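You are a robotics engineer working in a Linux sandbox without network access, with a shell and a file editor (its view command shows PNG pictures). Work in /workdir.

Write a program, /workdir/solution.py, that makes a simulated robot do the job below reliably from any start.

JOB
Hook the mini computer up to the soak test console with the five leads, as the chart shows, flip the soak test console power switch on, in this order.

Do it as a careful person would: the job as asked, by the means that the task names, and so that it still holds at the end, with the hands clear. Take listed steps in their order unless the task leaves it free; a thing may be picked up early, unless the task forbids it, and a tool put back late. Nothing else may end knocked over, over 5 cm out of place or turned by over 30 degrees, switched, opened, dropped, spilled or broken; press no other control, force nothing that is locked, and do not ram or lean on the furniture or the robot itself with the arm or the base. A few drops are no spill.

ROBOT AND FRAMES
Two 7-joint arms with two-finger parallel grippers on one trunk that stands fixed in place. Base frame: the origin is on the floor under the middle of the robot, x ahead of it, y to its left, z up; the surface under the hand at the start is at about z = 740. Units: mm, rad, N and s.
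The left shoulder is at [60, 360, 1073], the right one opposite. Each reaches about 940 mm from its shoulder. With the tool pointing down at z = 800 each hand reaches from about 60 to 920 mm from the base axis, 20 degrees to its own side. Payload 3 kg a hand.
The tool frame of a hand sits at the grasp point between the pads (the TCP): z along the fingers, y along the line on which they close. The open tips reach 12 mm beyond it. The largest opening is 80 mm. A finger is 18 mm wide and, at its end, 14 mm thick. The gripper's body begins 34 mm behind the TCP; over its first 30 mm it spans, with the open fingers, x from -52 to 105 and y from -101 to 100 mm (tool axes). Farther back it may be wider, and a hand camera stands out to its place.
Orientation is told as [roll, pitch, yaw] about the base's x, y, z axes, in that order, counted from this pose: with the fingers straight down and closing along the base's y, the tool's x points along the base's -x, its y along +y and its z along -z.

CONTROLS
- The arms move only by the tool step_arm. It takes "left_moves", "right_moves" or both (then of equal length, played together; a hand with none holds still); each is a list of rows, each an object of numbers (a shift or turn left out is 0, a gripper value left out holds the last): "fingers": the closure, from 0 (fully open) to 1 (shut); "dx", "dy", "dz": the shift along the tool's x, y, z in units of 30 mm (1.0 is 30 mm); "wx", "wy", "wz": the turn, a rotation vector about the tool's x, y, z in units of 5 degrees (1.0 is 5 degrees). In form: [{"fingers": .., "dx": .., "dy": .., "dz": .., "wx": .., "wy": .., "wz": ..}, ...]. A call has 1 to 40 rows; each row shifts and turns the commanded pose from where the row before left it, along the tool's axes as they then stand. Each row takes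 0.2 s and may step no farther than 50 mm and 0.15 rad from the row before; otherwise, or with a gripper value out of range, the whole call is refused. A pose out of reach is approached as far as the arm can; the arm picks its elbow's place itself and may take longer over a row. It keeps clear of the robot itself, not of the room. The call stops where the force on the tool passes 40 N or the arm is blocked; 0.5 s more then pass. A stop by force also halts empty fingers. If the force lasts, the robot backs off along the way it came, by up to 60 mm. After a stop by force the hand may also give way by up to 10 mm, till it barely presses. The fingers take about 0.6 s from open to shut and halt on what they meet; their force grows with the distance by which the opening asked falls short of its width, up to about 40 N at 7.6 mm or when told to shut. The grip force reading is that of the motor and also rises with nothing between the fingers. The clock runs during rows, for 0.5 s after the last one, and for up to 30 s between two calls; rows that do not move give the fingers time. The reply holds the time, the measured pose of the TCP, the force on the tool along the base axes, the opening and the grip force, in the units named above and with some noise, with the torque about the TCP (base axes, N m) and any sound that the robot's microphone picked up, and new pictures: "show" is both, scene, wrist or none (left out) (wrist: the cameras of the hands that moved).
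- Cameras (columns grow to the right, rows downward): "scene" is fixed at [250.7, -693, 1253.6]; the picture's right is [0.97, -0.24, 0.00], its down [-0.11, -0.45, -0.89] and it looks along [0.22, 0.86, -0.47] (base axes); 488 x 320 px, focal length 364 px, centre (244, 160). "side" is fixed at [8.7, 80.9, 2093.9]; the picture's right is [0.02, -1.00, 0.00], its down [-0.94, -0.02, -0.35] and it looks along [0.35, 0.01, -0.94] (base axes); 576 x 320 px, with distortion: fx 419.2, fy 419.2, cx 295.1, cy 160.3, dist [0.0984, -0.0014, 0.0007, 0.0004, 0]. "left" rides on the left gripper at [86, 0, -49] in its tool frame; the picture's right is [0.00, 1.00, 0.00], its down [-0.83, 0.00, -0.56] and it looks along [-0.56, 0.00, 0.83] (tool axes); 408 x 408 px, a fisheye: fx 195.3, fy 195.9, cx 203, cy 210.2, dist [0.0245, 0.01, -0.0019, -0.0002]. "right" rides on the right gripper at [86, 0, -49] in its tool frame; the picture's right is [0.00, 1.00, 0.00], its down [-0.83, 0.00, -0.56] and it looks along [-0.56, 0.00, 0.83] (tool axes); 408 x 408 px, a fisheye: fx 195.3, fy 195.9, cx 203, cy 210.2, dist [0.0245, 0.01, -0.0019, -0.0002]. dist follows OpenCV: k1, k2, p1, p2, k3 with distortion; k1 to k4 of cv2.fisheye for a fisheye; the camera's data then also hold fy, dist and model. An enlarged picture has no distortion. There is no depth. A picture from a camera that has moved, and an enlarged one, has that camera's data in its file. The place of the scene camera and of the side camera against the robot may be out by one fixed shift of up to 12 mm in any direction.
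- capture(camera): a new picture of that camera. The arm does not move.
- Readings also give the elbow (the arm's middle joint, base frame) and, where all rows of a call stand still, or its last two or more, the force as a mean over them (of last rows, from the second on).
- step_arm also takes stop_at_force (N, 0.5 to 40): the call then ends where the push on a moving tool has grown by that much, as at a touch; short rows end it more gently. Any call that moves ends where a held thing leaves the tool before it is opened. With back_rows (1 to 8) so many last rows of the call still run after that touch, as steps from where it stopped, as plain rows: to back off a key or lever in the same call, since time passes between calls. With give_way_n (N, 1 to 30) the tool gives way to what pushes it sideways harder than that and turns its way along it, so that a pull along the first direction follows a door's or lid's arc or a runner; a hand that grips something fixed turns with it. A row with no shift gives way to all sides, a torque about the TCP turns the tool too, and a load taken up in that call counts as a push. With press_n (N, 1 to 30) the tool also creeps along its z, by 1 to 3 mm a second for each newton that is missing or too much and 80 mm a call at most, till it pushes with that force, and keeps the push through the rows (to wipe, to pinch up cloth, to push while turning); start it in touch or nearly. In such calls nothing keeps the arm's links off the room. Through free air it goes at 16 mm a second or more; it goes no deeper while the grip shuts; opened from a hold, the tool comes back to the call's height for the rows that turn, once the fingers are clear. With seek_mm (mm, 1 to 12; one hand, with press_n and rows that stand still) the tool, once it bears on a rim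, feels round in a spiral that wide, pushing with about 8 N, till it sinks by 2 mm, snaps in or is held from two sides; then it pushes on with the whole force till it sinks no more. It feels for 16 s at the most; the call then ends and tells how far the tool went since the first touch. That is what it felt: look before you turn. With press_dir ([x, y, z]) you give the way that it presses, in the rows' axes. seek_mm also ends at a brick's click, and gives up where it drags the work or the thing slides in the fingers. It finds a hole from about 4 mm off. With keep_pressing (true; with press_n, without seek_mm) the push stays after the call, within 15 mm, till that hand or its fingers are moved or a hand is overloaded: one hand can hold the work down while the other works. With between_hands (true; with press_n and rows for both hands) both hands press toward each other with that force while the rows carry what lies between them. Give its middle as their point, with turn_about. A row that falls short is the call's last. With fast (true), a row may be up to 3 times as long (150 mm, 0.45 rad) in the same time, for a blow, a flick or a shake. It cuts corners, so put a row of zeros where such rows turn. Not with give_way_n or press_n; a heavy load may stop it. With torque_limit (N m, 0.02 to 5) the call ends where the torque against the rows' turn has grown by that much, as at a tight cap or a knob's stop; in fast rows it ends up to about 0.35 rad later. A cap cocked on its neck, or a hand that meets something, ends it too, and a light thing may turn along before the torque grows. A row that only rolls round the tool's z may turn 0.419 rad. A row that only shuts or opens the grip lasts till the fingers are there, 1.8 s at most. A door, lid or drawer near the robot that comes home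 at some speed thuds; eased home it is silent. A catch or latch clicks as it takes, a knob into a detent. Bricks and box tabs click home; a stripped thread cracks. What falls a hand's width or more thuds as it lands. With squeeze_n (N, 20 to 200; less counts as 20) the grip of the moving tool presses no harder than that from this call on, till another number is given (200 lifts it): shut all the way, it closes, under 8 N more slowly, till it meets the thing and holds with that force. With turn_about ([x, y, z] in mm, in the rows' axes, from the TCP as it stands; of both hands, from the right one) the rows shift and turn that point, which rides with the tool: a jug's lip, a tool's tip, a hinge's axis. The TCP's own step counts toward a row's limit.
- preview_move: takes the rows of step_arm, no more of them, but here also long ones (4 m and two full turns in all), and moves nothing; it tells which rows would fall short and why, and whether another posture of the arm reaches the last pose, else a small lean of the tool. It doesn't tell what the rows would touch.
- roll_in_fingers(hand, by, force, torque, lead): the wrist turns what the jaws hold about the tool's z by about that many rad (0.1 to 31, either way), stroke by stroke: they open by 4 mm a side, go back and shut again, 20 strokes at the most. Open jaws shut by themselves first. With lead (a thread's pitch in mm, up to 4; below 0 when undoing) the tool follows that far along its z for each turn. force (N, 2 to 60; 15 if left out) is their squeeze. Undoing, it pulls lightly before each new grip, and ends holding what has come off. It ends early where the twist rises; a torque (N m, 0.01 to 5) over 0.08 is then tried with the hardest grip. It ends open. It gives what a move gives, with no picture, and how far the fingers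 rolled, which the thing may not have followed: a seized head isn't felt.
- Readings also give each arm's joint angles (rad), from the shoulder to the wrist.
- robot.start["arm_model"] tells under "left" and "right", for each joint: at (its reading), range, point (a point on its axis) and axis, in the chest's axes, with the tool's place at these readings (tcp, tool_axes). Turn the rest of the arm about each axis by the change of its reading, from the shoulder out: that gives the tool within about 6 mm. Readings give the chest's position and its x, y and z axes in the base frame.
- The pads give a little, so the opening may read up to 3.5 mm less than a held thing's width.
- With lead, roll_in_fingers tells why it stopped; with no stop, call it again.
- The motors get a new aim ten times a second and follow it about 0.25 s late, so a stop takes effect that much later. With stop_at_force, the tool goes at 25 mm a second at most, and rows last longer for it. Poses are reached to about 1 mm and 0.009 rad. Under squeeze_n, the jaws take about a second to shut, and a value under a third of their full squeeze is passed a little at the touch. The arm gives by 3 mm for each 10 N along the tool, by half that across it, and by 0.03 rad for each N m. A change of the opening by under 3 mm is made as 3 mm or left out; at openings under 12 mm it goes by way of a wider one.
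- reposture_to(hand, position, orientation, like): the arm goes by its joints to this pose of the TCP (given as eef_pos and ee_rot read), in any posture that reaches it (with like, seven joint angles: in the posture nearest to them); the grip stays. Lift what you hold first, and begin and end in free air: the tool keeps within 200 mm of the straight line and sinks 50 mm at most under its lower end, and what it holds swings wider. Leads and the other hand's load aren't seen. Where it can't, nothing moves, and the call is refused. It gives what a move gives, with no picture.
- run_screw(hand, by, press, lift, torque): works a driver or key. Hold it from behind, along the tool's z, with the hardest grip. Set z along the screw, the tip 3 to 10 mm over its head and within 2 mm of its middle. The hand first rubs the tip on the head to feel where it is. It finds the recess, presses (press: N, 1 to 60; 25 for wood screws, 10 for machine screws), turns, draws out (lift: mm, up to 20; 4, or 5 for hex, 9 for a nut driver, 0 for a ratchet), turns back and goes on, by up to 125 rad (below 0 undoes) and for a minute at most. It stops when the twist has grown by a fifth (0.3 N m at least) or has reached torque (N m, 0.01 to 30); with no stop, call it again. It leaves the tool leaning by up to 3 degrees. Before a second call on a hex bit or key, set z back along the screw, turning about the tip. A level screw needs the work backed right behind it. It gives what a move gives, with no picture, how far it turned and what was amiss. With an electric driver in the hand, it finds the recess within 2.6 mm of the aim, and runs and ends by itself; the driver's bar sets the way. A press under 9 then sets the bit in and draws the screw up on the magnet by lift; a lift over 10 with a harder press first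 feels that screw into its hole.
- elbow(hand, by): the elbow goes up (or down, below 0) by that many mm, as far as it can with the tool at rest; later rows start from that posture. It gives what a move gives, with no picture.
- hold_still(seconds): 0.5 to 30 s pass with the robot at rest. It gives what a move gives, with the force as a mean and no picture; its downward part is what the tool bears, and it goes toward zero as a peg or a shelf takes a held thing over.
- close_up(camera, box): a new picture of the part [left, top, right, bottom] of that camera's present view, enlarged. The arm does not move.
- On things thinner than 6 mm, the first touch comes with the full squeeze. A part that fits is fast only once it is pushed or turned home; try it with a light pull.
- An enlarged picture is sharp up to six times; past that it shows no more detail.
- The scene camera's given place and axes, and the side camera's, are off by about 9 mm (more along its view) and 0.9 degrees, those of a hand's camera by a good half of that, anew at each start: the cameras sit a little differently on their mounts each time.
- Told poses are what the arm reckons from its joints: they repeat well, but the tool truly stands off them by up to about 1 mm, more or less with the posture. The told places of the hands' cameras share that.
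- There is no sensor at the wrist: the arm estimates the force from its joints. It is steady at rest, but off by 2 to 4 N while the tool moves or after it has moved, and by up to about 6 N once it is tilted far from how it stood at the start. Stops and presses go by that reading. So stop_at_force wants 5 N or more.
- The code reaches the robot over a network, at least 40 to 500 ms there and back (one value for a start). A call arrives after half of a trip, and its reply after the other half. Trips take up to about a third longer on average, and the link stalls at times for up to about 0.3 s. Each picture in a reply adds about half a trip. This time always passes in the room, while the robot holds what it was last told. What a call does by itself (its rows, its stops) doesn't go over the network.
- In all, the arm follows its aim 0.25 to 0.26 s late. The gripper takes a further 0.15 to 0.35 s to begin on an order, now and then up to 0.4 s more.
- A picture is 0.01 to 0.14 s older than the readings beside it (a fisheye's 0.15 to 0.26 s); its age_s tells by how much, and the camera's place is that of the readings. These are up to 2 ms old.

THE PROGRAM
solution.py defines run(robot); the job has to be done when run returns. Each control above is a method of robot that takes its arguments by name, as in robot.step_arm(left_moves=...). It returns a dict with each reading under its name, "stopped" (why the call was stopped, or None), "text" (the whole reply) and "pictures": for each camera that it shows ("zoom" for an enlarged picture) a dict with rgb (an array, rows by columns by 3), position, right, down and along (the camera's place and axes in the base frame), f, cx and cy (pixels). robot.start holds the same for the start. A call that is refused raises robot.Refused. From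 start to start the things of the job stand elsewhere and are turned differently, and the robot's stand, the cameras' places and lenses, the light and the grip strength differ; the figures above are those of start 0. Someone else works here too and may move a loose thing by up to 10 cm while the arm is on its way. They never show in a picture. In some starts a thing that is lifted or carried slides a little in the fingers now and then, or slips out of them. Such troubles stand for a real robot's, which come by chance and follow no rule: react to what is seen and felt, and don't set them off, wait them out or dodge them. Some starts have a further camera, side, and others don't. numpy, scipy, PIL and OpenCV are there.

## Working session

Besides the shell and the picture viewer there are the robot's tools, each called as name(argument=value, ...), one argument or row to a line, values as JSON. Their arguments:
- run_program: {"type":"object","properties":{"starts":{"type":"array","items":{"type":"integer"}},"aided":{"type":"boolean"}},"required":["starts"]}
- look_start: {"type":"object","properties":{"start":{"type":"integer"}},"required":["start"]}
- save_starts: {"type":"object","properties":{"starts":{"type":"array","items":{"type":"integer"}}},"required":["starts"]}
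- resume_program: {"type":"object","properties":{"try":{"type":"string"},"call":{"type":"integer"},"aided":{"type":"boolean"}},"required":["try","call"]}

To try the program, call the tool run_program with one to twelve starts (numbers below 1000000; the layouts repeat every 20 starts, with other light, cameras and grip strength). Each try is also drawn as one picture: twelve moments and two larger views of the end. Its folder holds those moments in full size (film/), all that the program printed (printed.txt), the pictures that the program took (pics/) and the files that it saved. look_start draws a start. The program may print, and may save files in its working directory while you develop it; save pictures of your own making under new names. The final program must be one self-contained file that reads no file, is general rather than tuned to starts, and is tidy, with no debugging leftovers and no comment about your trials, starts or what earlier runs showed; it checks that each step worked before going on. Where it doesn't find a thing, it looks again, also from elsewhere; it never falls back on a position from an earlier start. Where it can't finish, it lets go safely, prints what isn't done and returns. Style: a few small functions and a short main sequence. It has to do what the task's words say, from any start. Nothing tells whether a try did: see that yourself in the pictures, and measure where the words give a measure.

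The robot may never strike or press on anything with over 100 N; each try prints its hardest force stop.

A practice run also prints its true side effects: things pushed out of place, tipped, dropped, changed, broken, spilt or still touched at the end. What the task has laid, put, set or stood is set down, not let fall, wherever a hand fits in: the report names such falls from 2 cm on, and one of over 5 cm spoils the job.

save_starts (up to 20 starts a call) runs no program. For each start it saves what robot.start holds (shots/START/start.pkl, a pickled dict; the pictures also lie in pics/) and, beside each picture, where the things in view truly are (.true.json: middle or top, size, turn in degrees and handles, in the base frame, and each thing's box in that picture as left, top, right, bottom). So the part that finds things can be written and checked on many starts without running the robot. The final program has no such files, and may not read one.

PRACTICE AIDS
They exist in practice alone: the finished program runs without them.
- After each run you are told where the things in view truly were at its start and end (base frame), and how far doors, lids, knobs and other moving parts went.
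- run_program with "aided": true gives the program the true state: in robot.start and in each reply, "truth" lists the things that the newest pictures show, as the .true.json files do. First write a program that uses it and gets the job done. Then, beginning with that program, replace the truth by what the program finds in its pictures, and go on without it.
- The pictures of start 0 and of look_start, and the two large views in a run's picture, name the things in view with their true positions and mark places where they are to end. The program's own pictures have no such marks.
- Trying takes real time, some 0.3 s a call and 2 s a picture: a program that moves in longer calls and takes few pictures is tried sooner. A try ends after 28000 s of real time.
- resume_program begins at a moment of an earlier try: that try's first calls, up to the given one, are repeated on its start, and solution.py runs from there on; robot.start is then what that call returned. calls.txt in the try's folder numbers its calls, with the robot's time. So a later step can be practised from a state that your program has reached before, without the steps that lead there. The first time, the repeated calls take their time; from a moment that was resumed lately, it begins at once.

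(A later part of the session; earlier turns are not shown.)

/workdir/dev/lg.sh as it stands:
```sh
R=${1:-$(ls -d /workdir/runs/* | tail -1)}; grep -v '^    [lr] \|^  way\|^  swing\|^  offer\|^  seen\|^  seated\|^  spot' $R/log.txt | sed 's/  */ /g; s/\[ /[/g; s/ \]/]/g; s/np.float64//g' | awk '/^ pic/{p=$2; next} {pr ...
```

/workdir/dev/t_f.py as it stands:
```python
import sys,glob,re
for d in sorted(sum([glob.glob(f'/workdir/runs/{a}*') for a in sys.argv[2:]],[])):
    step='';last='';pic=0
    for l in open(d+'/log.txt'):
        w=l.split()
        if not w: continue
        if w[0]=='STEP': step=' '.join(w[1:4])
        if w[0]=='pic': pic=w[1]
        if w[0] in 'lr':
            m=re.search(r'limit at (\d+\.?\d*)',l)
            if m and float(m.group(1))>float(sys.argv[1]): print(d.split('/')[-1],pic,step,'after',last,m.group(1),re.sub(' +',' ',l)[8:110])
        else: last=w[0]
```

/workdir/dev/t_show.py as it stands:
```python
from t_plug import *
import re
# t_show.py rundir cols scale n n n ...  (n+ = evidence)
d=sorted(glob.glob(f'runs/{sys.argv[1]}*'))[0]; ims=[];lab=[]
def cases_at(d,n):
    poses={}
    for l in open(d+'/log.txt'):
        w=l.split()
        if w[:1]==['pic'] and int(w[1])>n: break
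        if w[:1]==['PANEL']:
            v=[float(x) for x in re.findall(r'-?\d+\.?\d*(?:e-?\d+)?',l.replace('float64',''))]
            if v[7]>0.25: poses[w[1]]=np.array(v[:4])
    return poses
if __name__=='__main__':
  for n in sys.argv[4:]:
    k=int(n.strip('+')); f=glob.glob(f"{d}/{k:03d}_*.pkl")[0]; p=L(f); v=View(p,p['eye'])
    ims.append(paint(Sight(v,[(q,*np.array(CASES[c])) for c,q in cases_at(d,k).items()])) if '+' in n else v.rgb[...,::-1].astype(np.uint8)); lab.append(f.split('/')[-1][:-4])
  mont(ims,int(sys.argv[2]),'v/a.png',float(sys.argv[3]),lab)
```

run_program(
  starts=[104,113,102,107,118,105,110,112,115,117,119,101],
  aided=true,
)

```text
start 104: the program ran to its end; ended at 1249 s after 844 calls; force stops 1, the hardest at 40 N; side effects: none; picture: runs/034_start104/film.png
truly, at the start (base frame, mm): red power lead middle [570.0, 122.0, 742.0]; red power plug middle [566.0, 357.0, 746.0], turned 2.0 degrees; red power plug middle [579.0, -114.0, 746.0], turned -173.0 degrees; black video lead middle [606.0, 219.0, 742.0]; black video plug middle [596.0, 453.0, 745.0], turned -1.0 degrees; black video plug middle [615.0, -16.0, 745.0], turned -179.0 degrees; blue usb lead middle [432.0, 105.0, 742.0]; blue usb plug middle [413.0, 342.0, 745.0], turned 4.0 degrees; blue usb plug middle [450.0, -131.0, 745.0], turned -176.0 degrees; yellow network lead middle [548.0, 184.0, 742.0]; yellow network plug middle [551.0, 423.0, 746.0], turned 0.0 degrees; yellow network plug middle [549.0, -55.0, 746.0], turned 180.0 degrees; green sound lead middle [462.0, 223.0, 742.0]; green sound plug middle [464.0, 462.0, 745.0], turned 0.0 degrees; green sound plug middle [461.0, -15.0, 745.0], turned 180.0 degrees; soak test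 console power switch middle [662.0, -68.0, 839.0], turned to -0.0 degrees (shut 0.0, open 26.0)
truly, at the end (base frame, mm): red power lead middle [542.0, 259.0, 762.0]; red power plug middle [633.0, 426.0, 782.0], turned -89.0 degrees; red power plug middle [631.0, 98.0, 782.0], turned -91.0 degrees; black video lead middle [525.0, 264.0, 758.0]; black video plug middle [631.0, 391.0, 781.0], turned -85.0 degrees; black video plug middle [630.0, 133.0, 782.0], turned -89.0 degrees; blue usb lead middle [540.0, 154.0, 766.0]; blue usb plug middle [633.0, 322.0, 782.0], turned -89.0 degrees; blue usb plug middle [632.0, -6.0, 782.0], turned -90.0 degrees; yellow network lead middle [527.0, 160.0, 758.0]; yellow network plug middle [636.0, 289.0, 782.0], turned -89.0 degrees; yellow network plug middle [635.0, 29.0, 782.0], turned -89.0 degrees; green sound lead middle [530.0, 99.0, 759.0]; green sound plug middle [636.0, 231.0, 782.0], turned -90.0 degrees; green sound plug middle [636.0, -40.0, 782.0], turned -89.0 degrees; soak test console power switch middle [684.0, -71.0, 839.0], turned to 26.0 degrees (shut 0.0, open 26.0)
truly, parts that move: soak test console power switch turns from 0 (shut) to 26 (open) degrees: -0 at the start, -0 to 26 on the way, 26 at the end

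start 113: the program ran to its end; ended at 1194 s after 745 calls; force stops 1, the hardest at 40 N; side effects: none; picture: runs/034_start113/film.png
truly, at the start (base frame, mm): red power lead middle [395.0, -48.0, 743.0]; red power plug middle [361.0, 185.0, 746.0], turned 9.0 degrees; red power plug middle [444.0, -279.0, 746.0], turned -166.0 degrees; black video lead middle [412.0, 53.0, 742.0]; black video plug middle [396.0, 289.0, 745.0], turned 4.0 degrees; black video plug middle [468.0, -174.0, 745.0], turned -154.0 degrees; blue usb lead middle [296.0, 43.0, 742.0]; blue usb plug middle [257.0, 269.0, 745.0], turned 5.0 degrees; blue usb plug middle [323.0, -184.0, 745.0], turned 170.0 degrees; yellow network lead middle [390.0, -70.0, 743.0]; yellow network plug middle [389.0, 168.0, 747.0], turned 0.0 degrees; yellow network plug middle [397.0, -310.0, 746.0], turned 180.0 degrees; green sound lead middle [292.0, -51.0, 743.0]; green sound plug middle [311.0, 186.0, 745.0], turned -6.0 degrees; green sound plug middle [272.0, -287.0, 745.0], turned 175.0 degrees; soak test console power switch middle [520.0, -231.0, 839.0], turned to -0.0 degrees (shut 0.0, open 26.0)
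truly, at the end (base frame, mm): red power lead middle [391.0, 101.0, 764.0]; red power plug middle [484.0, 267.0, 782.0], turned -89.0 degrees; red power plug middle [483.0, -62.0, 781.0], turned -91.0 degrees; black video lead middle [374.0, 98.0, 756.0]; black video plug middle [482.0, 234.0, 782.0], turned -90.0 degrees; black video plug middle [482.0, -27.0, 781.0], turned -89.0 degrees; blue usb lead middle [392.0, -3.0, 765.0]; blue usb plug middle [483.0, 163.0, 782.0], turned -90.0 degrees; blue usb plug middle [483.0, -166.0, 782.0], turned -90.0 degrees; yellow network lead middle [378.0, -9.0, 757.0]; yellow network plug middle [486.0, 130.0, 782.0], turned -89.0 degrees; yellow network plug middle [486.0, -131.0, 782.0], turned -90.0 degrees; green sound lead middle [379.0, -64.0, 759.0]; green sound plug middle [487.0, 71.0, 782.0], turned -90.0 degrees; green sound plug middle [487.0, -200.0, 782.0], turned -90.0 degrees; soak test console power switch middle [535.0, -232.0, 839.0], turned to 26.0 degrees (shut 0.0, open 26.0)
truly, parts that move: soak test console power switch turns from 0 (shut) to 26 (open) degrees: -0 at the start, -0 to 26 on the way, 26 at the end

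start 102: the program ran to its end; ended at 1103 s after 752 calls; force stops 0; side effects: none; picture: runs/034_start102/film.png
truly, at the start (base frame, mm): red power lead middle [371.0, 54.0, 742.0]; red power plug middle [368.0, 291.0, 746.0], turned 1.0 degrees; red power plug middle [374.0, -184.0, 746.0], turned -179.0 degrees; black video lead middle [434.0, 51.0, 743.0]; black video plug middle [431.0, 288.0, 745.0], turned 0.0 degrees; black video plug middle [461.0, -184.0, 746.0], turned -167.0 degrees; blue usb lead middle [282.0, 12.0, 743.0]; blue usb plug middle [296.0, 248.0, 749.0], turned -5.0 degrees; blue usb plug middle [280.0, -226.0, 745.0], turned 180.0 degrees; yellow network lead middle [424.0, -37.0, 744.0]; yellow network plug middle [404.0, 198.0, 747.0], turned 4.0 degrees; yellow network plug middle [442.0, -272.0, 746.0], turned -175.0 degrees; green sound lead middle [301.0, 146.0, 742.0]; green sound plug middle [297.0, 384.0, 745.0], turned 0.0 degrees; green sound plug middle [302.0, -91.0, 745.0], turned -180.0 degrees; soak test console power switch middle [520.0, -177.0, 839.0], turned to -0.0 degrees (shut 0.0, open 26.0)
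truly, at the end (base frame, mm): red power lead middle [385.0, 147.0, 762.0]; red power plug middle [484.0, 304.0, 782.0], turned -89.0 degrees; red power plug middle [483.0, -6.0, 782.0], turned -91.0 degrees; black video lead middle [370.0, 145.0, 757.0]; black video plug middle [482.0, 271.0, 781.0], turned -90.0 degrees; black video plug middle [482.0, 29.0, 781.0], turned -89.0 degrees; blue usb lead middle [386.0, 42.0, 765.0]; blue usb plug middle [483.0, 200.0, 782.0], turned -89.0 degrees; blue usb plug middle [483.0, -110.0, 782.0], turned -90.0 degrees; yellow network lead middle [376.0, 28.0, 758.0]; yellow network plug middle [486.0, 167.0, 782.0], turned -89.0 degrees; yellow network plug middle [486.0, -75.0, 782.0], turned -89.0 degrees; green sound lead middle [381.0, 3.0, 762.0]; green sound plug middle [487.0, 109.0, 782.0], turned -90.0 degrees; green sound plug middle [487.0, -143.0, 782.0], turned -90.0 degrees; soak test console power switch middle [535.0, -175.0, 839.0], turned to 26.0 degrees (shut 0.0, open 26.0)
truly, parts that move: soak test console power switch turns from 0 (shut) to 26 (open) degrees: -0 at the start, -0 to 26 on the way, 26 at the end

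start 107: the program ran to its end; ended at 1122 s after 765 calls; force stops 2, the hardest at 99 N; side effects: none; picture: runs/034_start107/film.png
truly, at the start (base frame, mm): red power lead middle [381.0, 174.0, 743.0]; red power plug middle [395.0, 410.0, 746.0], turned -8.0 degrees; red power plug middle [368.0, -62.0, 746.0], turned 178.0 degrees; black video lead middle [430.0, 169.0, 743.0]; black video plug middle [440.0, 405.0, 745.0], turned -3.0 degrees; black video plug middle [416.0, -66.0, 745.0], turned 177.0 degrees; blue usb lead middle [270.0, 135.0, 742.0]; blue usb plug middle [282.0, 372.0, 745.0], turned -3.0 degrees; blue usb plug middle [258.0, -103.0, 745.0], turned 177.0 degrees; yellow network lead middle [449.0, 75.0, 743.0]; yellow network plug middle [457.0, 307.0, 746.0], turned -14.0 degrees; yellow network plug middle [483.0, -158.0, 747.0], turned -172.0 degrees; green sound lead middle [393.0, 267.0, 743.0]; green sound plug middle [425.0, 501.0, 745.0], turned -4.0 degrees; green sound plug middle [387.0, 35.0, 746.0], turned -166.0 degrees; soak test console power switch middle [504.0, -59.0, 839.0], turned to -0.0 degrees (shut 0.0, open 26.0)
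truly, at the end (base frame, mm): red power lead middle [385.0, 250.0, 762.0]; red power plug middle [484.0, 418.0, 782.0], turned -89.0 degrees; red power plug middle [478.0, 107.0, 782.0], turned -90.0 degrees; black video lead middle [368.0, 258.0, 756.0]; black video plug middle [482.0, 385.0, 781.0], turned -90.0 degrees; black video plug middle [477.0, 143.0, 781.0], turned -89.0 degrees; blue usb lead middle [382.0, 159.0, 764.0]; blue usb plug middle [483.0, 314.0, 782.0], turned -90.0 degrees; blue usb plug middle [477.0, 4.0, 782.0], turned -91.0 degrees; yellow network lead middle [373.0, 155.0, 757.0]; yellow network plug middle [486.0, 282.0, 782.0], turned -92.0 degrees; yellow network plug middle [480.0, 39.0, 782.0], turned -90.0 degrees; green sound lead middle [389.0, 123.0, 765.0]; green sound plug middle [487.0, 223.0, 782.0], turned -90.0 degrees; green sound plug middle [481.0, -30.0, 782.0], turned -91.0 degrees; soak test console power switch middle [528.0, -62.0, 839.0], turned to 26.0 degrees (shut 0.0, open 26.0)
truly, parts that move: soak test console power switch turns from 0 (shut) to 26 (open) degrees: -0 at the start, -0 to 26 on the way, 26 at the end

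start 118: the program ran to its end; ended at 1025 s after 697 calls; force stops 1, the hardest at 78 N; side effects: none; picture: runs/034_start118/film.png
truly, at the start (base frame, mm): red power lead middle [407.0, 61.0, 743.0]; red power plug middle [351.0, 287.0, 753.0], turned 26.0 degrees; red power plug middle [423.0, -176.0, 746.0], turned -177.0 degrees; black video lead middle [489.0, 155.0, 742.0]; black video plug middle [496.0, 393.0, 745.0], turned -2.0 degrees; black video plug middle [481.0, -84.0, 745.0], turned 177.0 degrees; blue usb lead middle [332.0, 83.0, 742.0]; blue usb plug middle [345.0, 320.0, 745.0], turned -3.0 degrees; blue usb plug middle [320.0, -154.0, 745.0], turned 177.0 degrees; yellow network lead middle [461.0, 63.0, 742.0]; yellow network plug middle [465.0, 301.0, 746.0], turned -2.0 degrees; yellow network plug middle [460.0, -176.0, 746.0], turned 179.0 degrees; green sound lead middle [391.0, 215.0, 742.0]; green sound plug middle [432.0, 450.0, 745.0], turned -10.0 degrees; green sound plug middle [350.0, -21.0, 745.0], turned 170.0 degrees; soak test console power switch middle [573.0, -120.0, 839.0], turned to -0.0 degrees (shut 0.0, open 26.0)
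truly, at the end (base frame, mm): red power lead middle [436.0, 208.0, 764.0]; red power plug middle [533.0, 371.0, 782.0], turned -89.0 degrees; red power plug middle [533.0, 55.0, 781.0], turned -91.0 degrees; black video lead middle [423.0, 207.0, 756.0]; black video plug middle [532.0, 337.0, 782.0], turned -90.0 degrees; black video plug middle [532.0, 90.0, 781.0], turned -89.0 degrees; blue usb lead middle [437.0, 106.0, 765.0]; blue usb plug middle [533.0, 267.0, 782.0], turned -90.0 degrees; blue usb plug middle [533.0, -49.0, 782.0], turned -90.0 degrees; yellow network lead middle [425.0, 106.0, 757.0]; yellow network plug middle [536.0, 234.0, 782.0], turned -89.0 degrees; yellow network plug middle [536.0, -14.0, 782.0], turned -91.0 degrees; green sound lead middle [429.0, 56.0, 761.0]; green sound plug middle [537.0, 175.0, 782.0], turned -90.0 degrees; green sound plug middle [537.0, -83.0, 782.0], turned -90.0 degrees; soak test console power switch middle [585.0, -115.0, 839.0], turned to 26.0 degrees (shut 0.0, open 26.0)
truly, parts that move: soak test console power switch turns from 0 (shut) to 26 (open) degrees: -0 at the start, -0 to 26 on the way, 26 at the end

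start 105: the program ran to its end; ended at 981 s after 645 calls; force stops 1, the hardest at 40 N; side effects: none; picture: runs/034_start105/film.png
truly, at the start (base frame, mm): red power lead middle [482.0, 64.0, 742.0]; red power plug middle [487.0, 301.0, 746.0], turned -1.0 degrees; red power plug middle [477.0, -174.0, 746.0], turned 179.0 degrees; black video lead middle [516.0, 127.0, 744.0]; black video plug middle [538.0, 363.0, 745.0], turned -1.0 degrees; black video plug middle [449.0, -100.0, 746.0], turned 150.0 degrees; blue usb lead middle [368.0, 88.0, 742.0]; blue usb plug middle [369.0, 325.0, 745.0], turned 0.0 degrees; blue usb plug middle [367.0, -150.0, 745.0], turned 180.0 degrees; yellow network lead middle [506.0, -7.0, 744.0]; yellow network plug middle [519.0, 220.0, 746.0], turned -22.0 degrees; yellow network plug middle [542.0, -238.0, 746.0], turned -178.0 degrees; green sound lead middle [411.0, 86.0, 742.0]; green sound plug middle [412.0, 325.0, 745.0], turned 0.0 degrees; green sound plug middle [409.0, -153.0, 745.0], turned 180.0 degrees; soak test console power switch middle [620.0, -162.0, 839.0], turned to -0.0 degrees (shut 0.0, open 26.0)
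truly, at the end (base frame, mm): red power lead middle [493.0, 161.0, 756.0]; red power plug middle [583.0, 335.0, 781.0], turned -87.0 degrees; red power plug middle [584.0, 4.0, 781.0], turned -91.0 degrees; black video lead middle [475.0, 173.0, 757.0]; black video plug middle [582.0, 301.0, 782.0], turned -90.0 degrees; black video plug middle [582.0, 40.0, 781.0], turned -90.0 degrees; blue usb lead middle [492.0, 62.0, 765.0]; blue usb plug middle [583.0, 231.0, 782.0], turned -90.0 degrees; blue usb plug middle [583.0, -99.0, 781.0], turned -91.0 degrees; yellow network lead middle [493.0, 42.0, 758.0]; yellow network plug middle [586.0, 198.0, 782.0], turned -90.0 degrees; yellow network plug middle [586.0, -65.0, 782.0], turned -89.0 degrees; green sound lead middle [480.0, 3.0, 759.0]; green sound plug middle [587.0, 139.0, 782.0], turned -90.0 degrees; green sound plug middle [587.0, -133.0, 782.0], turned -90.0 degrees; soak test console power switch middle [635.0, -165.0, 839.0], turned to 26.0 degrees (shut 0.0, open 26.0)
truly, parts that move: soak test console power switch turns from 0 (shut) to 26 (open) degrees: -0 at the start, -0 to 26 on the way, 26 at the end

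start 110: the program ran to its end; ended at 1012 s after 592 calls; force stops 0; side effects: none; picture: runs/034_start110/film.png
truly, at the start (base frame, mm): red power lead middle [358.0, 123.0, 745.0]; red power plug middle [349.0, 358.0, 746.0], turned 1.0 degrees; red power plug middle [393.0, -110.0, 747.0], turned -163.0 degrees; black video lead middle [437.0, 174.0, 742.0]; black video plug middle [438.0, 413.0, 745.0], turned 0.0 degrees; black video plug middle [436.0, -64.0, 745.0], turned 180.0 degrees; blue usb lead middle [288.0, 33.0, 742.0]; blue usb plug middle [272.0, 270.0, 745.0], turned 4.0 degrees; blue usb plug middle [303.0, -204.0, 745.0], turned -176.0 degrees; yellow network lead middle [377.0, 25.0, 743.0]; yellow network plug middle [390.0, 259.0, 746.0], turned 1.0 degrees; yellow network plug middle [366.0, -212.0, 746.0], turned 179.0 degrees; green sound lead middle [350.0, 181.0, 743.0]; green sound plug middle [398.0, 411.0, 745.0], turned -8.0 degrees; green sound plug middle [315.0, -49.0, 745.0], turned -179.0 degrees; soak test console power switch middle [505.0, -116.0, 839.0], turned to -0.0 degrees (shut 0.0, open 26.0)
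truly, at the end (base frame, mm): red power lead middle [389.0, 207.0, 764.0]; red power plug middle [483.0, 378.0, 782.0], turned -90.0 degrees; red power plug middle [482.0, 48.0, 782.0], turned 91.0 degrees; black video lead middle [374.0, 220.0, 756.0]; black video plug middle [482.0, 344.0, 782.0], turned -90.0 degrees; black video plug middle [482.0, 84.0, 781.0], turned -91.0 degrees; blue usb lead middle [334.0, 143.0, 750.0]; blue usb plug middle [483.0, 275.0, 782.0], turned -90.0 degrees; blue usb plug middle [304.0, -79.0, 745.0], turned -178.0 degrees; yellow network lead middle [420.0, 112.0, 761.0]; yellow network plug middle [486.0, 241.0, 782.0], turned -89.0 degrees; yellow network plug middle [482.0, -55.0, 749.0], turned 165.0 degrees; green sound lead middle [369.0, 92.0, 757.0]; green sound plug middle [487.0, 183.0, 782.0], turned -90.0 degrees; green sound plug middle [336.0, -111.0, 746.0], turned 166.0 degrees; soak test console power switch middle [528.0, -122.0, 839.0], turned to -0.0 degrees (shut 0.0, open 26.0)
truly, parts that move: soak test console power switch turns from 0 (shut) to 26 (open) degrees: -0 at the start, -0 to -0 on the way, -0 at the end
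Stopped, as no way is found to plug the yellow lead into the console. Not done: the yellow lead is not in the console, the blue lead is not in the console, the green lead is not in the console, the console is not switched on

start 112: the program ran to its end; ended at 1070 s after 658 calls; force stops 0; side effects: none; picture: runs/034_start112/film.png
truly, at the start (base frame, mm): red power lead middle [304.0, 106.0, 742.0]; red power plug middle [357.0, 335.0, 746.0], turned -14.0 degrees; red power plug middle [261.0, -127.0, 746.0], turned 169.0 degrees; black video lead middle [380.0, 166.0, 744.0]; black video plug middle [420.0, 399.0, 745.0], turned -10.0 degrees; black video plug middle [323.0, -64.0, 748.0], turned 162.0 degrees; blue usb lead middle [291.0, 217.0, 744.0]; blue usb plug middle [333.0, 446.0, 745.0], turned -14.0 degrees; blue usb plug middle [306.0, -10.0, 746.0], turned -157.0 degrees; yellow network lead middle [414.0, 69.0, 743.0]; yellow network plug middle [395.0, 306.0, 747.0], turned 7.0 degrees; yellow network plug middle [431.0, -169.0, 746.0], turned -176.0 degrees; green sound lead middle [312.0, 93.0, 744.0]; green sound plug middle [288.0, 326.0, 746.0], turned -6.0 degrees; green sound plug middle [350.0, -139.0, 745.0], turned -175.0 degrees; soak test console power switch middle [527.0, -70.0, 839.0], turned to -0.0 degrees (shut 0.0, open 26.0)
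truly, at the end (base frame, mm): red power lead middle [394.0, 259.0, 766.0]; red power plug middle [484.0, 438.0, 782.0], turned -89.0 degrees; red power plug middle [483.0, 100.0, 782.0], turned -92.0 degrees; black video lead middle [375.0, 263.0, 756.0]; black video plug middle [482.0, 404.0, 782.0], turned -90.0 degrees; black video plug middle [482.0, 135.0, 781.0], turned -90.0 degrees; blue usb lead middle [398.0, 168.0, 767.0]; blue usb plug middle [483.0, 334.0, 782.0], turned -90.0 degrees; blue usb plug middle [483.0, -4.0, 782.0], turned -91.0 degrees; yellow network lead middle [380.0, 164.0, 756.0]; yellow network plug middle [486.0, 302.0, 782.0], turned -91.0 degrees; yellow network plug middle [486.0, 31.0, 782.0], turned -90.0 degrees; green sound lead middle [382.0, 87.0, 760.0]; green sound plug middle [487.0, 242.0, 782.0], turned -90.0 degrees; green sound plug middle [487.0, -38.0, 782.0], turned -90.0 degrees; soak test console power switch middle [535.0, -70.0, 839.0], turned to 26.0 degrees (shut 0.0, open 26.0)
truly, parts that move: soak test console power switch turns from 0 (shut) to 26 (open) degrees: -0 at the start, -0 to 26 on the way, 26 at the end

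start 115: the program ran to its end; ended at 4278 s after 2250 calls; force stops 6, the hardest at 770 N; side effects: none; picture: runs/034_start115/film.png
truly, at the start (base frame, mm): red power lead middle [461.0, 124.0, 743.0]; red power plug middle [449.0, 359.0, 746.0], turned -5.0 degrees; red power plug middle [460.0, -110.0, 746.0], turned 171.0 degrees; black video lead middle [510.0, 143.0, 742.0]; black video plug middle [497.0, 379.0, 745.0], turned 2.0 degrees; black video plug middle [527.0, -93.0, 745.0], turned -175.0 degrees; blue usb lead middle [373.0, 125.0, 742.0]; blue usb plug middle [391.0, 362.0, 745.0], turned -4.0 degrees; blue usb plug middle [355.0, -112.0, 745.0], turned 176.0 degrees; yellow network lead middle [472.0, 60.0, 745.0]; yellow network plug middle [492.0, 291.0, 749.0], turned 4.0 degrees; yellow network plug middle [419.0, -167.0, 746.0], turned 167.0 degrees; green sound lead middle [513.0, 235.0, 743.0]; green sound plug middle [458.0, 466.0, 745.0], turned 11.0 degrees; green sound plug middle [562.0, 4.0, 745.0], turned -171.0 degrees; soak test console power switch middle [632.0, -125.0, 839.0], turned to -0.0 degrees (shut 0.0, open 26.0)
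truly, at the end (base frame, mm): red power lead middle [494.0, 184.0, 756.0]; red power plug middle [583.0, 361.0, 782.0], turned -88.0 degrees; red power plug middle [584.0, 44.0, 781.0], turned -90.0 degrees; black video lead middle [475.0, 192.0, 756.0]; black video plug middle [582.0, 328.0, 781.0], turned -90.0 degrees; black video plug middle [582.0, 80.0, 781.0], turned -89.0 degrees; blue usb lead middle [489.0, 108.0, 759.0]; blue usb plug middle [583.0, 257.0, 782.0], turned -88.0 degrees; blue usb plug middle [582.0, -59.0, 782.0], turned -90.0 degrees; yellow network lead middle [487.0, 91.0, 761.0]; yellow network plug middle [586.0, 225.0, 782.0], turned -92.0 degrees; yellow network plug middle [586.0, -24.0, 782.0], turned -89.0 degrees; green sound lead middle [494.0, 66.0, 763.0]; green sound plug middle [587.0, 166.0, 782.0], turned -90.0 degrees; green sound plug middle [587.0, -93.0, 782.0], turned -91.0 degrees; soak test console power switch middle [635.0, -125.0, 839.0], turned to 26.0 degrees (shut 0.0, open 26.0)
truly, parts that move: soak test console power switch turns from 0 (shut) to 26 (open) degrees: -0 at the start, -0 to 26 on the way, 26 at the end

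start 117: the program ran to its end; ended at 1512 s after 840 calls; force stops 1, the hardest at 40 N; side effects: none; picture: runs/034_start117/film.png
truly, at the start (base frame, mm): red power lead middle [399.0, -15.0, 744.0]; red power plug middle [332.0, 210.0, 746.0], turned 7.0 degrees; red power plug middle [439.0, -242.0, 746.0], turned 174.0 degrees; black video lead middle [401.0, 22.0, 743.0]; black video plug middle [436.0, 255.0, 745.0], turned -9.0 degrees; black video plug middle [369.0, -212.0, 745.0], turned 174.0 degrees; blue usb lead middle [270.0, -4.0, 742.0]; blue usb plug middle [280.0, 233.0, 745.0], turned -2.0 degrees; blue usb plug middle [260.0, -241.0, 745.0], turned 178.0 degrees; yellow network lead middle [369.0, -46.0, 743.0]; yellow network plug middle [405.0, 187.0, 747.0], turned -7.0 degrees; yellow network plug middle [338.0, -281.0, 746.0], turned 171.0 degrees; green sound lead middle [357.0, 187.0, 742.0]; green sound plug middle [388.0, 424.0, 745.0], turned -7.0 degrees; green sound plug middle [328.0, -51.0, 745.0], turned 173.0 degrees; soak test console power switch middle [525.0, -167.0, 839.0], turned to -0.0 degrees (shut 0.0, open 26.0)
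truly, at the end (base frame, mm): red power lead middle [385.0, 159.0, 764.0]; red power plug middle [484.0, 319.0, 782.0], turned -89.0 degrees; red power plug middle [484.0, 6.0, 782.0], turned -90.0 degrees; black video lead middle [372.0, 161.0, 757.0]; black video plug middle [482.0, 285.0, 782.0], turned -90.0 degrees; black video plug middle [482.0, 42.0, 782.0], turned -90.0 degrees; blue usb lead middle [386.0, 57.0, 764.0]; blue usb plug middle [483.0, 215.0, 782.0], turned -90.0 degrees; blue usb plug middle [483.0, -97.0, 781.0], turned -91.0 degrees; yellow network lead middle [379.0, 50.0, 758.0]; yellow network plug middle [486.0, 182.0, 782.0], turned -90.0 degrees; yellow network plug middle [486.0, -62.0, 782.0], turned -91.0 degrees; green sound lead middle [382.0, 17.0, 761.0]; green sound plug middle [487.0, 123.0, 782.0], turned -90.0 degrees; green sound plug middle [487.0, -131.0, 782.0], turned -90.0 degrees; soak test console power switch middle [535.0, -163.0, 839.0], turned to 26.0 degrees (shut 0.0, open 26.0)
truly, parts that move: soak test console power switch turns from 0 (shut) to 26 (open) degrees: -0 at the start, -0 to 26 on the way, 26 at the end

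start 119: the program ran to its end; ended at 1072 s after 643 calls; force stops 3, the hardest at 78 N; side effects: none; picture: runs/034_start119/film.png
truly, at the start (base frame, mm): red power lead middle [481.0, -64.0, 743.0]; red power plug middle [454.0, 170.0, 746.0], turned 3.0 degrees; red power plug middle [506.0, -298.0, 746.0], turned -175.0 degrees; black video lead middle [536.0, 124.0, 742.0]; black video plug middle [553.0, 361.0, 745.0], turned -4.0 degrees; black video plug middle [519.0, -114.0, 745.0], turned 175.0 degrees; blue usb lead middle [367.0, 73.0, 742.0]; blue usb plug middle [358.0, 311.0, 745.0], turned 2.0 degrees; blue usb plug middle [377.0, -164.0, 745.0], turned -178.0 degrees; yellow network lead middle [500.0, 35.0, 743.0]; yellow network plug middle [492.0, 274.0, 746.0], turned 0.0 degrees; yellow network plug middle [521.0, -201.0, 747.0], turned -168.0 degrees; green sound lead middle [410.0, -10.0, 742.0]; green sound plug middle [409.0, 229.0, 745.0], turned 0.0 degrees; green sound plug middle [411.0, -249.0, 745.0], turned -180.0 degrees; soak test console power switch middle [613.0, -153.0, 839.0], turned to -0.0 degrees (shut 0.0, open 26.0)
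truly, at the end (base frame, mm): red power lead middle [491.0, 166.0, 762.0]; red power plug middle [584.0, 337.0, 782.0], turned -89.0 degrees; red power plug middle [584.0, 11.0, 781.0], turned -91.0 degrees; black video lead middle [474.0, 175.0, 755.0]; black video plug middle [582.0, 304.0, 782.0], turned -90.0 degrees; black video plug middle [582.0, 47.0, 781.0], turned -90.0 degrees; blue usb lead middle [491.0, 66.0, 765.0]; blue usb plug middle [583.0, 234.0, 782.0], turned -90.0 degrees; blue usb plug middle [583.0, -92.0, 782.0], turned -90.0 degrees; yellow network lead middle [494.0, 59.0, 758.0]; yellow network plug middle [586.0, 201.0, 782.0], turned -90.0 degrees; yellow network plug middle [586.0, -57.0, 782.0], turned -89.0 degrees; green sound lead middle [479.0, 12.0, 759.0]; green sound plug middle [587.0, 142.0, 782.0], turned -90.0 degrees; green sound plug middle [587.0, -126.0, 782.0], turned -90.0 degrees; soak test console power switch middle [635.0, -158.0, 839.0], turned to 26.0 degrees (shut 0.0, open 26.0)
truly, parts that move: soak test console power switch turns from 0 (shut) to 26 (open) degrees: -0 at the start, -0 to 26 on the way, 26 at the end

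start 101: the program ran to its end; ended at 2525 s after 1463 calls; force stops 3, the hardest at 44 N; side effects: none; picture: runs/034_start101/film.png
truly, at the start (base frame, mm): red power lead middle [384.0, 24.0, 742.0]; red power plug middle [430.0, 257.0, 746.0], turned -11.0 degrees; red power plug middle [338.0, -210.0, 746.0], turned 169.0 degrees; black video lead middle [477.0, 165.0, 742.0]; black video plug middle [488.0, 403.0, 745.0], turned -2.0 degrees; black video plug middle [467.0, -74.0, 745.0], turned 178.0 degrees; blue usb lead middle [329.0, 202.0, 742.0]; blue usb plug middle [345.0, 439.0, 745.0], turned -4.0 degrees; blue usb plug middle [314.0, -35.0, 745.0], turned 176.0 degrees; yellow network lead middle [442.0, 87.0, 742.0]; yellow network plug middle [438.0, 325.0, 746.0], turned 1.0 degrees; yellow network plug middle [447.0, -152.0, 746.0], turned -179.0 degrees; green sound lead middle [373.0, 170.0, 742.0]; green sound plug middle [386.0, 409.0, 745.0], turned -3.0 degrees; green sound plug middle [354.0, -68.0, 745.0], turned 173.0 degrees; soak test console power switch middle [566.0, -127.0, 839.0], turned to -0.0 degrees (shut 0.0, open 26.0)
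truly, at the end (base frame, mm): red power lead middle [386.0, 241.0, 751.0]; red power plug middle [532.0, 348.0, 781.0], turned -90.0 degrees; red power plug middle [382.0, 27.0, 746.0], turned -172.0 degrees; black video lead middle [415.0, 157.0, 751.0]; black video plug middle [530.0, 315.0, 781.0], turned -92.0 degrees; black video plug middle [437.0, -65.0, 745.0], turned -154.0 degrees; blue usb lead middle [382.0, 264.0, 752.0]; blue usb plug middle [528.0, 247.0, 781.0], turned -96.0 degrees; blue usb plug middle [301.0, 99.0, 745.0], turned 163.0 degrees; yellow network lead middle [408.0, 99.0, 750.0]; yellow network plug middle [531.0, 212.0, 782.0], turned -93.0 degrees; yellow network plug middle [430.0, -119.0, 746.0], turned -164.0 degrees; green sound lead middle [385.0, 120.0, 753.0]; green sound plug middle [530.0, 153.0, 782.0], turned -92.0 degrees; green sound plug middle [348.0, -33.0, 746.0], turned 74.0 degrees; soak test console power switch middle [582.0, -127.0, 839.0], turned to -0.0 degrees (shut 0.0, open 26.0)
truly, parts that move: soak test console power switch turns from 0 (shut) to 26 (open) degrees: -0 at the start, -0 to -0 on the way, -0 at the end
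Stopped, as the green plug is not where it was seen. Not done: the black lead is not in the console, the red lead is not in the console, the yellow lead is not in the console, the blue lead is not in the console, the green lead is not in the console, the console is not switched on
```

```bash
cd /workdir; python dev/t_f.py 40 034 | cut -c1-170; python dev/sm.py 034 0 | cut -c1-420
```

```text
034_start101 19 plug_in green computer after SEEK 44 279.4 [525.5 163.3 793.3] [-0.07 -0.19 0.04] F [-2.8 -1. 3.7] w 9.6 q [ 1.33 0.62 -0.77 2.35 1.28 0.36
034_start107 4  after way 99 40.6 [469.4 -82.6 800.2] [ 0.01 -0.45 -0.02] F [-1.3 -1.2 0.6] w 24.2 q [ 1.86 0.95 -0.89 2.1 0.98 0.3
034_start115 115 rake green console after hover 68 1237.0 [548.4 -12.4 789.3] [-0. -0.42 -0.01] F [-1.4 1.5 -1.2] w 3.0 q [ 0.78 0.59 -0.21 2.13 -0.95 0.
034_start115 133 rake green console after hover 770 1410.9 [555.2 -30.6 778.5] [-0.02 0.76 3.13] F [ 1.1 2.2 -1. ] w 7.4 q [ 0.2 0.65 0.42 2.11 -2.08 0.63
034_start115 248 plug_in blue console after SEEK 44 3027.2 [574.1 -57.9 796.5] [-0.03 -0.14 -0.02] F [-7.3 1. 1.8] w 16.3 q [-1.58 -1. 2.12 2.01 1.17 0.75
034_start115 286 plug_in blue console after SEEK 41 3589.4 [573.7 -58.3 795.2] [-0.03 -0.17 -0.01] F [-4.7 0.5 0. ] w 16.3 q [ 1.22 0.7 -0.63 2.08 0.65 0.
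034_start118 4  after SQUARE 78 47.5 [535. 79. 799.8] [-0. -0.44 0.04] F [-0.2 0. 0.2] w 24.0 q [ 1.13 0.57 -0.6 2.38 -0.46 -0.08 1.17
034_start119 4  after way 78 45.2 [ 579.8 -176.5 795.2] [ 0.01 -0.45 -0.06] F [ 0.2 1.5 -0.6] w 24.6 q [ 1.08 0.91 -0.3 1.57 -0.27 
034_start119 4  after SQUARE 45 54.6 [580.4 48.9 799.1] [ 0.01 -0.44 -0.05] F [-1.4 1.9 -1.7] w 24.6 q [ 0.96 0.62 -0.44 2.2 -0.4 -0.0
034_start119 5  after SQUARE 58 100.3 [578.5 159.2 799.3] [ 0. -0.45 -0.07] F [-1.3 1.5 -0.6] w 23.7 q [ 0.8 0.56 -0.47 2.39 -0.46 -0.
034_start101 Myel Mbla Sgre Pgre ~ ! Pgre ~ ! Rred Sgre ! Rgre ! Mgre ! Pgre ! Mgre ! Rgre ! Sgre ! Mgre ! Pgre ! Rgre ! Sgre ! Rgre ! Mgre ! Mgre ! Pgre ! Rgre ! Mgre ! Rgre ! Mgre ! Mgre ! Rgre ! Sgre ! Mgre ! Rgre ! Pgre ! Sgre ! Pgre ! Mgre ! Sgre ! Rgre ! Mgre ! Rgre ! Mgre ! Rgre ! Pgre ~ ! Sgre Pgre Pyel Sblu Pblu Pbla Mbla Pbla Sred Pred ! Sred Pred |Myel Mred Rbla ! Rbla Rgre ! Rgre ! END 2525.1
034_start102 Myel Mred Rbla Sgre Pgre Syel Pyel Sblu Pblu Sbla Pbla Sred Pred |Ryel Mred Rbla Sbla Pbla ~ Mgre Sred Pred Syel Pyel Sblu Pblu Sgre Pgre sw sw END 1103.1
034_start104 Myel Rred Mbla Mbla Pgre Pyel Myel Syel Syel Pyel Rbla Sblu Pblu Mred Pbla Sred ! Pred ! Sred Pred |Myel Rred Mred Rbla Rbla Pbla Sred Pred Syel Pyel Mgre Sblu Pblu Mblu Sblu Pblu Sgre Pgre sw sw END 1249.4
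034_start105 Myel Mbla Sgre Pgre Syel Mbla Pyel Rbla Sblu Pblu Mred Pbla Sred Pred |Ryel Sbla Pbla Pred Myel Pyel Sblu Pblu Sgre Pgre sw sw END 980.7
034_start107 Mred Rbla Ryel ! Ryel Pgre Syel Pyel ~ Sblu Pblu Sbla Pbla Pred |Mred Rbla Myel Sbla Pbla Sred Pred Mred Sred Pred Mgre Syel Pyel Sblu Pblu Pgre sw sw END 1121.7
034_start110 Mgre Mbla Pgre Syel Pyel Sblu Pblu Pbla Mbla Pbla Sred Pred |Mgre Mred Rbla Pbla Sred Pred Ryel Syel Ryel ! Ryel Syel Ryel ! Ryel Syel Ryel ! Ryel Syel Ryel ! Ryel Syel Ryel ! Ryel Syel Ryel ! Ryel Syel Ryel ! Ryel Syel Ryel ! Ryel Syel Ryel ! Ryel Syel Ryel ! Ryel Syel Ryel ! Ryel Syel Ryel ! Ryel Syel Ryel ! Ryel Syel Ryel ! Ryel Syel Ryel ! Ryel Syel Ryel ! Ryel Syel Ryel ! Ryel Syel Ryel ! Ryel Syel 
034_start112 Myel Mblu Mred Rbla Sgre Pgre Pyel Sblu Pblu Pbla Pred |Myel Pbla Mbla Sbla Pbla Sred Pred Syel Pyel Sblu Pblu Sgre Pgre sw sw END 1070.4
034_start113 Mbla Sgre Pgre Syel Pyel Mred Sblu Pblu Pbla Sred Pred |Myel Rred Mblu Mred Rbla Rbla Sbla Pbla ~ Sred Pred Syel Pyel Sblu Pblu Sgre Pgre sw sw END 1194.1
034_start115 Myel Mbla Sgre Pgre Syel Pyel Sblu Pblu Pbla Mbla Pbla Sred Pred |Mred Rbla Mbla Rgre Rgre ! Rgre ! Rgre ! Pbla Pred Syel Pyel Sblu Pblu Rgre ! Rgre ! Rgre ! Rgre ! Rgre ! Rgre ! Rgre ! Rgre ! Rgre ! Rgre ! Rgre ! Rgre ! Rgre ! Rgre ! Ryel ! Ryel ! Ryel Syel Sgre Ryel ! Ryel ! Ryel ! Ryel ! Ryel ! Ryel Rblu Syel Pyel Sblu Pblu ~ ! Sblu Mblu Pblu ~ ! Sblu Pblu ~ ! Sblu Mblu Pblu ~ ! Sblu Pblu ~ ! Mgre Sbl
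034_start117 Myel Mred Rbla Sgre Pgre Syel Pyel Sblu Pblu Pbla Sred Pred |Mred ! Myel ! Myel ! Mgre Mred ! Myel ! Myel ! Mbla Mbla Mbla Mbla Rred Pbla Sred Pred Syel Pyel Sblu Pblu Sgre Pgre sw sw END 1511.4
034_start118 Ryel Mbla Pgre Pyel Mred Sblu Pblu Pbla Mbla Pbla Sred Pred |Myel Mred Rbla Sbla Pbla Sred Pred Syel Pyel Mgre Sblu Pblu Sgre Pgre sw sw END 1024.8
034_start119 Myel Mbla Mred Sgre Pgre Pyel Sblu Pblu Pbla Mbla Pbla Sred Pred |Myel Mbla Pbla Sred Pred Syel Pyel Sblu Pblu Sgre Pgre sw sw END 1072.2
```

```bash
cd /workdir; for s in 107 118 119; do echo $s; awk '/pic 4 /,/pic 6 /' runs/034_start$s/log.txt | sed 's/  */ /g; s/ q \[[^]]*\]//' | grep -B1 "SQUARE\|PANEL" | grep -v "^--\|fit z" | sed 's/the force on the tool//; s/(the readings.*//; s/; the commanded.*//' | cut -c1-150; done; grep -h "passed its limit" runs/034_start107/calls.txt | head -2; sed -n 30,40p runs/034_start107/calls.txt | cut -c1-200; ls runs/034_start107 | grep -v pkl
```

```text
107
PANEL computer [477.38 418.46 782. -0.03] moved [-2.42 4.97 0. ] 0.7030453 left
 l step 40.6 [469.4 -82.6 800.2] [ 0.01 -0.45 -0.02] F [-1.3 -1.2 0.6] w 24.2 stopped in row 25 (left hand):  passed its limit at 99 N 
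 SQUARE console [25.39 0. 0. ] [-1.3 -1.2 0.6]
 l step 49.5 [466.2 141.6 799.1] [ 0.01 -0.45 -0.03] F [-3.5 1.3 -0.2] w 24.2 stopped in row 16 (left hand):  changed by as much as was asked
 SQUARE console [14.35 0. 0. ] [-3.5 1.3 -0.2]
 l step 60.8 [474. -83.6 799. ] [ 0. -0.45 -0.03] F [-1.8 -1.7 0.1] w 24.2 stopped in row 29 (left hand):  changed by as much as was asked
 SQUARE console [30.02 -0. 0. ] [-1.8 -1.7 0.1]
PANEL console [482.67 142.29 782. 0.03] moved [ 7.68 -5.59 0. ] 0.71691036 left
 l step 82.7 [480.2 408.2 799.9] [-0. -0.44 -0.03] F [-6.8 1.3 2.3] w 23.8 stopped in row 27 (left hand):  changed by as much as was asked
 SQUARE computer [26.21 0. 0. ] [-6.8 1.3 2.3]
 l step 90.5 [466.5 233.5 800.2] [ 0. -0.45 -0.03] F [-3.2 -0.8 -0.3] w 24.0 stopped in row 16 (left hand):  passed its limit at 40 N 
 SQUARE computer [17.16 0. 0. ] [-3.2 -0.8 -0.3]
 l step 100.4 [481.1 407.8 798.3] [ 0. -0.45 -0.04] F [-2.9 -1.3 -0.5] w 24.2 stopped in row 28 (left hand):  changed by as much as was asked
 SQUARE computer [27.12 -0. 0. ] [-2.9 -1.3 -0.5]
118
PANEL computer [549.7 373.79 782. -0. ] moved [ 3.45 -0.54 0. ] 0.67823476 left
 l step 36.6 [ 533.5 -148. 798.4] [ 0. -0.44 0.07] F [-3. 1.4 3.1] w 24.2 stopped in row 23 (left hand):  changed by as much as was asked
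 SQUARE console [15.41 -0. 0. ] [-3. 1.4 3.1]
 l step 47.5 [535. 79. 799.8] [-0. -0.44 0.04] F [-0.2 0. 0.2] w 24.0 stopped in row 29 (left hand):  passed its limit at 78 N 
 SQUARE console [31.09 0. 0. ] [-0.2 0. 0.2]
 l step 57.1 [ 535. -145.6 799.5] [-0. -0.44 0.05] F [-2.8 -1. 1.1] w 24.0 stopped in row 22 (left hand):  changed by as much as was asked
 SQUARE console [17.06 -0. 0. ] [-2.8 -1. 1.1]
PANEL console [550.2 93.37 782. -0. ] moved [24.04 6.48 0. ] 0.7173665 left
 l step 76.8 [535.3 363.4 797.7] [-0. -0.45 0. ] F [-1.6 -0.6 -0.5] w 24.2 stopped in row 15 (left hand):  changed by as much as was asked
 SQUARE computer [ 8.75 -0. 0. ] [-1.6 -0.6 -0.5]
 l step 84.5 [535.6 189.1 797.9] [ 0. -0.45 0. ] F [ 0.4 0.1 -1.2] w 24.2 stopped in row 15 (left hand):  changed by as much as was asked
 SQUARE computer [9.64 0. 0. ] [ 0.4 0.1 -1.2]
 l step 92.2 [535.2 364.1 798.1] [ 0. -0.44 0. ] F [-3.6 0.4 -1.8] w 24.2 stopped in row 15 (left hand):  changed by as much as was asked
 SQUARE computer [ 8.65 -0. 0. ] [-3.6 0.4 -1.8]
119
PANEL computer [593.18 345.27 782. -0.08] moved [-2.01 -2.96 0. ] 0.51487666 left
 l step 45.2 [ 579.8 -176.5 795.2] [ 0.01 -0.45 -0.06] F [ 0.2 1.5 -0.6] w 24.6 stopped in row 28 (left hand):  passed its limit at 78 N 
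 SQUARE console [29.82 0. 0. ] [ 0.2 1.5 -0.6]
 l step 54.6 [580.4 48.9 799.1] [ 0.01 -0.44 -0.05] F [-1.4 1.9 -1.7] w 24.6 stopped in row 18 (left hand):  passed its limit at 45 N 
 SQUARE console [16.02 0. 0. ] [-1.4 1.9 -1.7]
 l step 66.7 [ 583.6 -177.9 799.6] [ 0. -0.44 -0.06] F [-1.5 -0.4 -0.5] w 24.6 stopped in row 33 (left hand):  changed by as much as was asked
 SQUARE console [33.7 -0. 0. ] [-1.5 -0.4 -0.5]
PANEL console [592.42 47.5 782. 0.01] moved [ 4.99 -7.72 0. ] 0.57760906 left
 l step 90.6 [582.6 335.5 796.3] [-0. -0.44 -0.08] F [-3.4 0.7 0.9] w 23.7 stopped in row 18 (left hand):  changed by as much as was asked
 SQUARE computer [13.34 -0. 0. ] [-3.4 0.7 0.9]
 l step 100.3 [578.5 159.2 799.3] [ 0. -0.45 -0.07] F [-1.3 1.5 -0.6] w 23.7 stopped in row 22 (left hand):  passed its limit at 58 N 
 SQUARE computer [23.06 -0. 0. ] [-1.3 1.5 -0.6]
 l step 109.6 [583.2 335.3 798.7] [ 0. -0.44 -0.07] F [-3.2 2.3 1.8] w 23.7 stopped in row 17 (left hand):  changed by as much as was asked
 SQUARE computer [13.95 0. 0. ] [-3.2 2.3 1.8]
30 49.5 s step_arm
31 50.2 s step_arm
32 51.7 s reposture_to
33 53.2 s reposture_to
34 54.4 s reposture_to
35 60.8 s step_arm
36 61.8 s step_arm
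37 62.8 s step_arm
38 64.9 s reposture_to
39 66.5 s step_arm
40 67.5 s hold_still
calls.txt
film
film.png
log.txt
pics
printed.txt
solution.py
```

```bash
cd /workdir; f(){ awk "/pic $2 /,/pic $3 /" runs/034_start$1/log.txt | sed 's/  */ /g; s/ q \[[^]]*\]//; s/the force on the tool//; s/(the readings.*//; s/; the commanded.*//' | grep -v "offer\|swing\| way" | cut -c1-150; }; grep -B8 "pic 133 " runs/034_start115/log.txt | grep "rake\|PANEL"; grep PANEL runs/034_start115/log.txt | sed -n 45p; f 115 133 134 | head -9; grep -B8 "pic 115 " runs/034_start115/log.txt | grep "rake"; f 115 115 116 | head -8; grep -h NUDGE runs/032*/log.txt | awk '$NF>24.5 || $NF<-5' | sed 's/  */ /g' | cut -c1-80; python dev/t_show.py 034_start115 4 1 62 114 132 133
```

```text
  rake [ -31.95 -110.37  -26.08] [ 3.13 -0.75] -104.64 True 0.27
PANEL console [598.94  79.56 782.    -0.01] moved [-3.09  0.99  0.  ] 0.49424806 left
 pic 133 hover_green
 hover green [-0.55 -4.08 0. ] -0.03 0.63 truly [-2.77 3.64 -0.5 0.05]
 r step 1403.8 [446.2 -30.5 865.3] [-0. 0.3 3.13] F [ 1.3 0.8 -0.7] w 3.3 
 r repo 1405.4 [500.7 -32.1 865. ] [0. 0.53 3.13] F [-0.2 0.1 -1.1] w 3.3 
 r repo 1407.0 [555.8 -32.8 865.4] [0.01 0.75 3.14] F [ 1. -0.3 -0.9] w 3.3 
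 r repo 1408.3 [556.4 -32.7 819.7] [0.01 0.75 3.14] F [ 1. 4.1 -1.1] w 3.3 
 r repo 1409.6 [557.2 -31.9 780.6] [-0.01 0.76 3.13] F [ 0.7 0.3 17.5] w 3.0 
 r step 1410.9 [555.2 -30.6 778.5] [-0.02 0.76 3.13] F [ 1.1 2.2 -1. ] w 7.4 stopped in row 2 (right hand):  passed its limit at 770 N 
 r step 1412.5 [554.3 -30.2 780.4] [-0.02 0.76 3.13] F [ 0.2 2. -0.3] w 1.5 
STEP rake green console 11 1221.2
  rake [-40.97 -90.74 -26.37] [-0.01  0.42] 90.71 True 0.86
 pic 115 hover_green
 hover green [ 0.86 -2.08 0. ] -0.04 0.51 truly [-4.13 1.45 -0.5 0.05]
 r step 1230.7 [572.6 -11.4 864.8] [-0. 0.3 -0.01] F [ 0.1 -0.7 -1.6] w 3.0 
 r repo 1232.4 [560.7 -12.1 865.5] [ 0. -0.06 -0.01] F [ 0.9 0.6 -2.1] w 3.0 
 r repo 1234.3 [549.3 -12.8 865.8] [ 0. -0.42 -0.01] F [ 0.9 0.3 -1.8] w 3.0 
 r repo 1235.6 [549.1 -13.5 819. ] [ 0. -0.42 -0.01] F [ 0.5 1.5 -1.7] w 3.0 
 r repo 1237.0 [548.4 -12.4 789.3] [-0. -0.42 -0.01] F [-1.4 1.5 -1.2] w 3.0 stopped (right hand):  passed its limit at 68 N 
TROUBLE the right arm was stopped: stopped (right hand):  passed its limit at 68 N 
NUDGE C console 67.86 18.35 -0.01 0.0 40 N 
NUDGE C computer -90 22.11 -2.18 1.5 40 N 
NUDGE A console 13.57 13.49 -0.31 10.0 40 N 
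```

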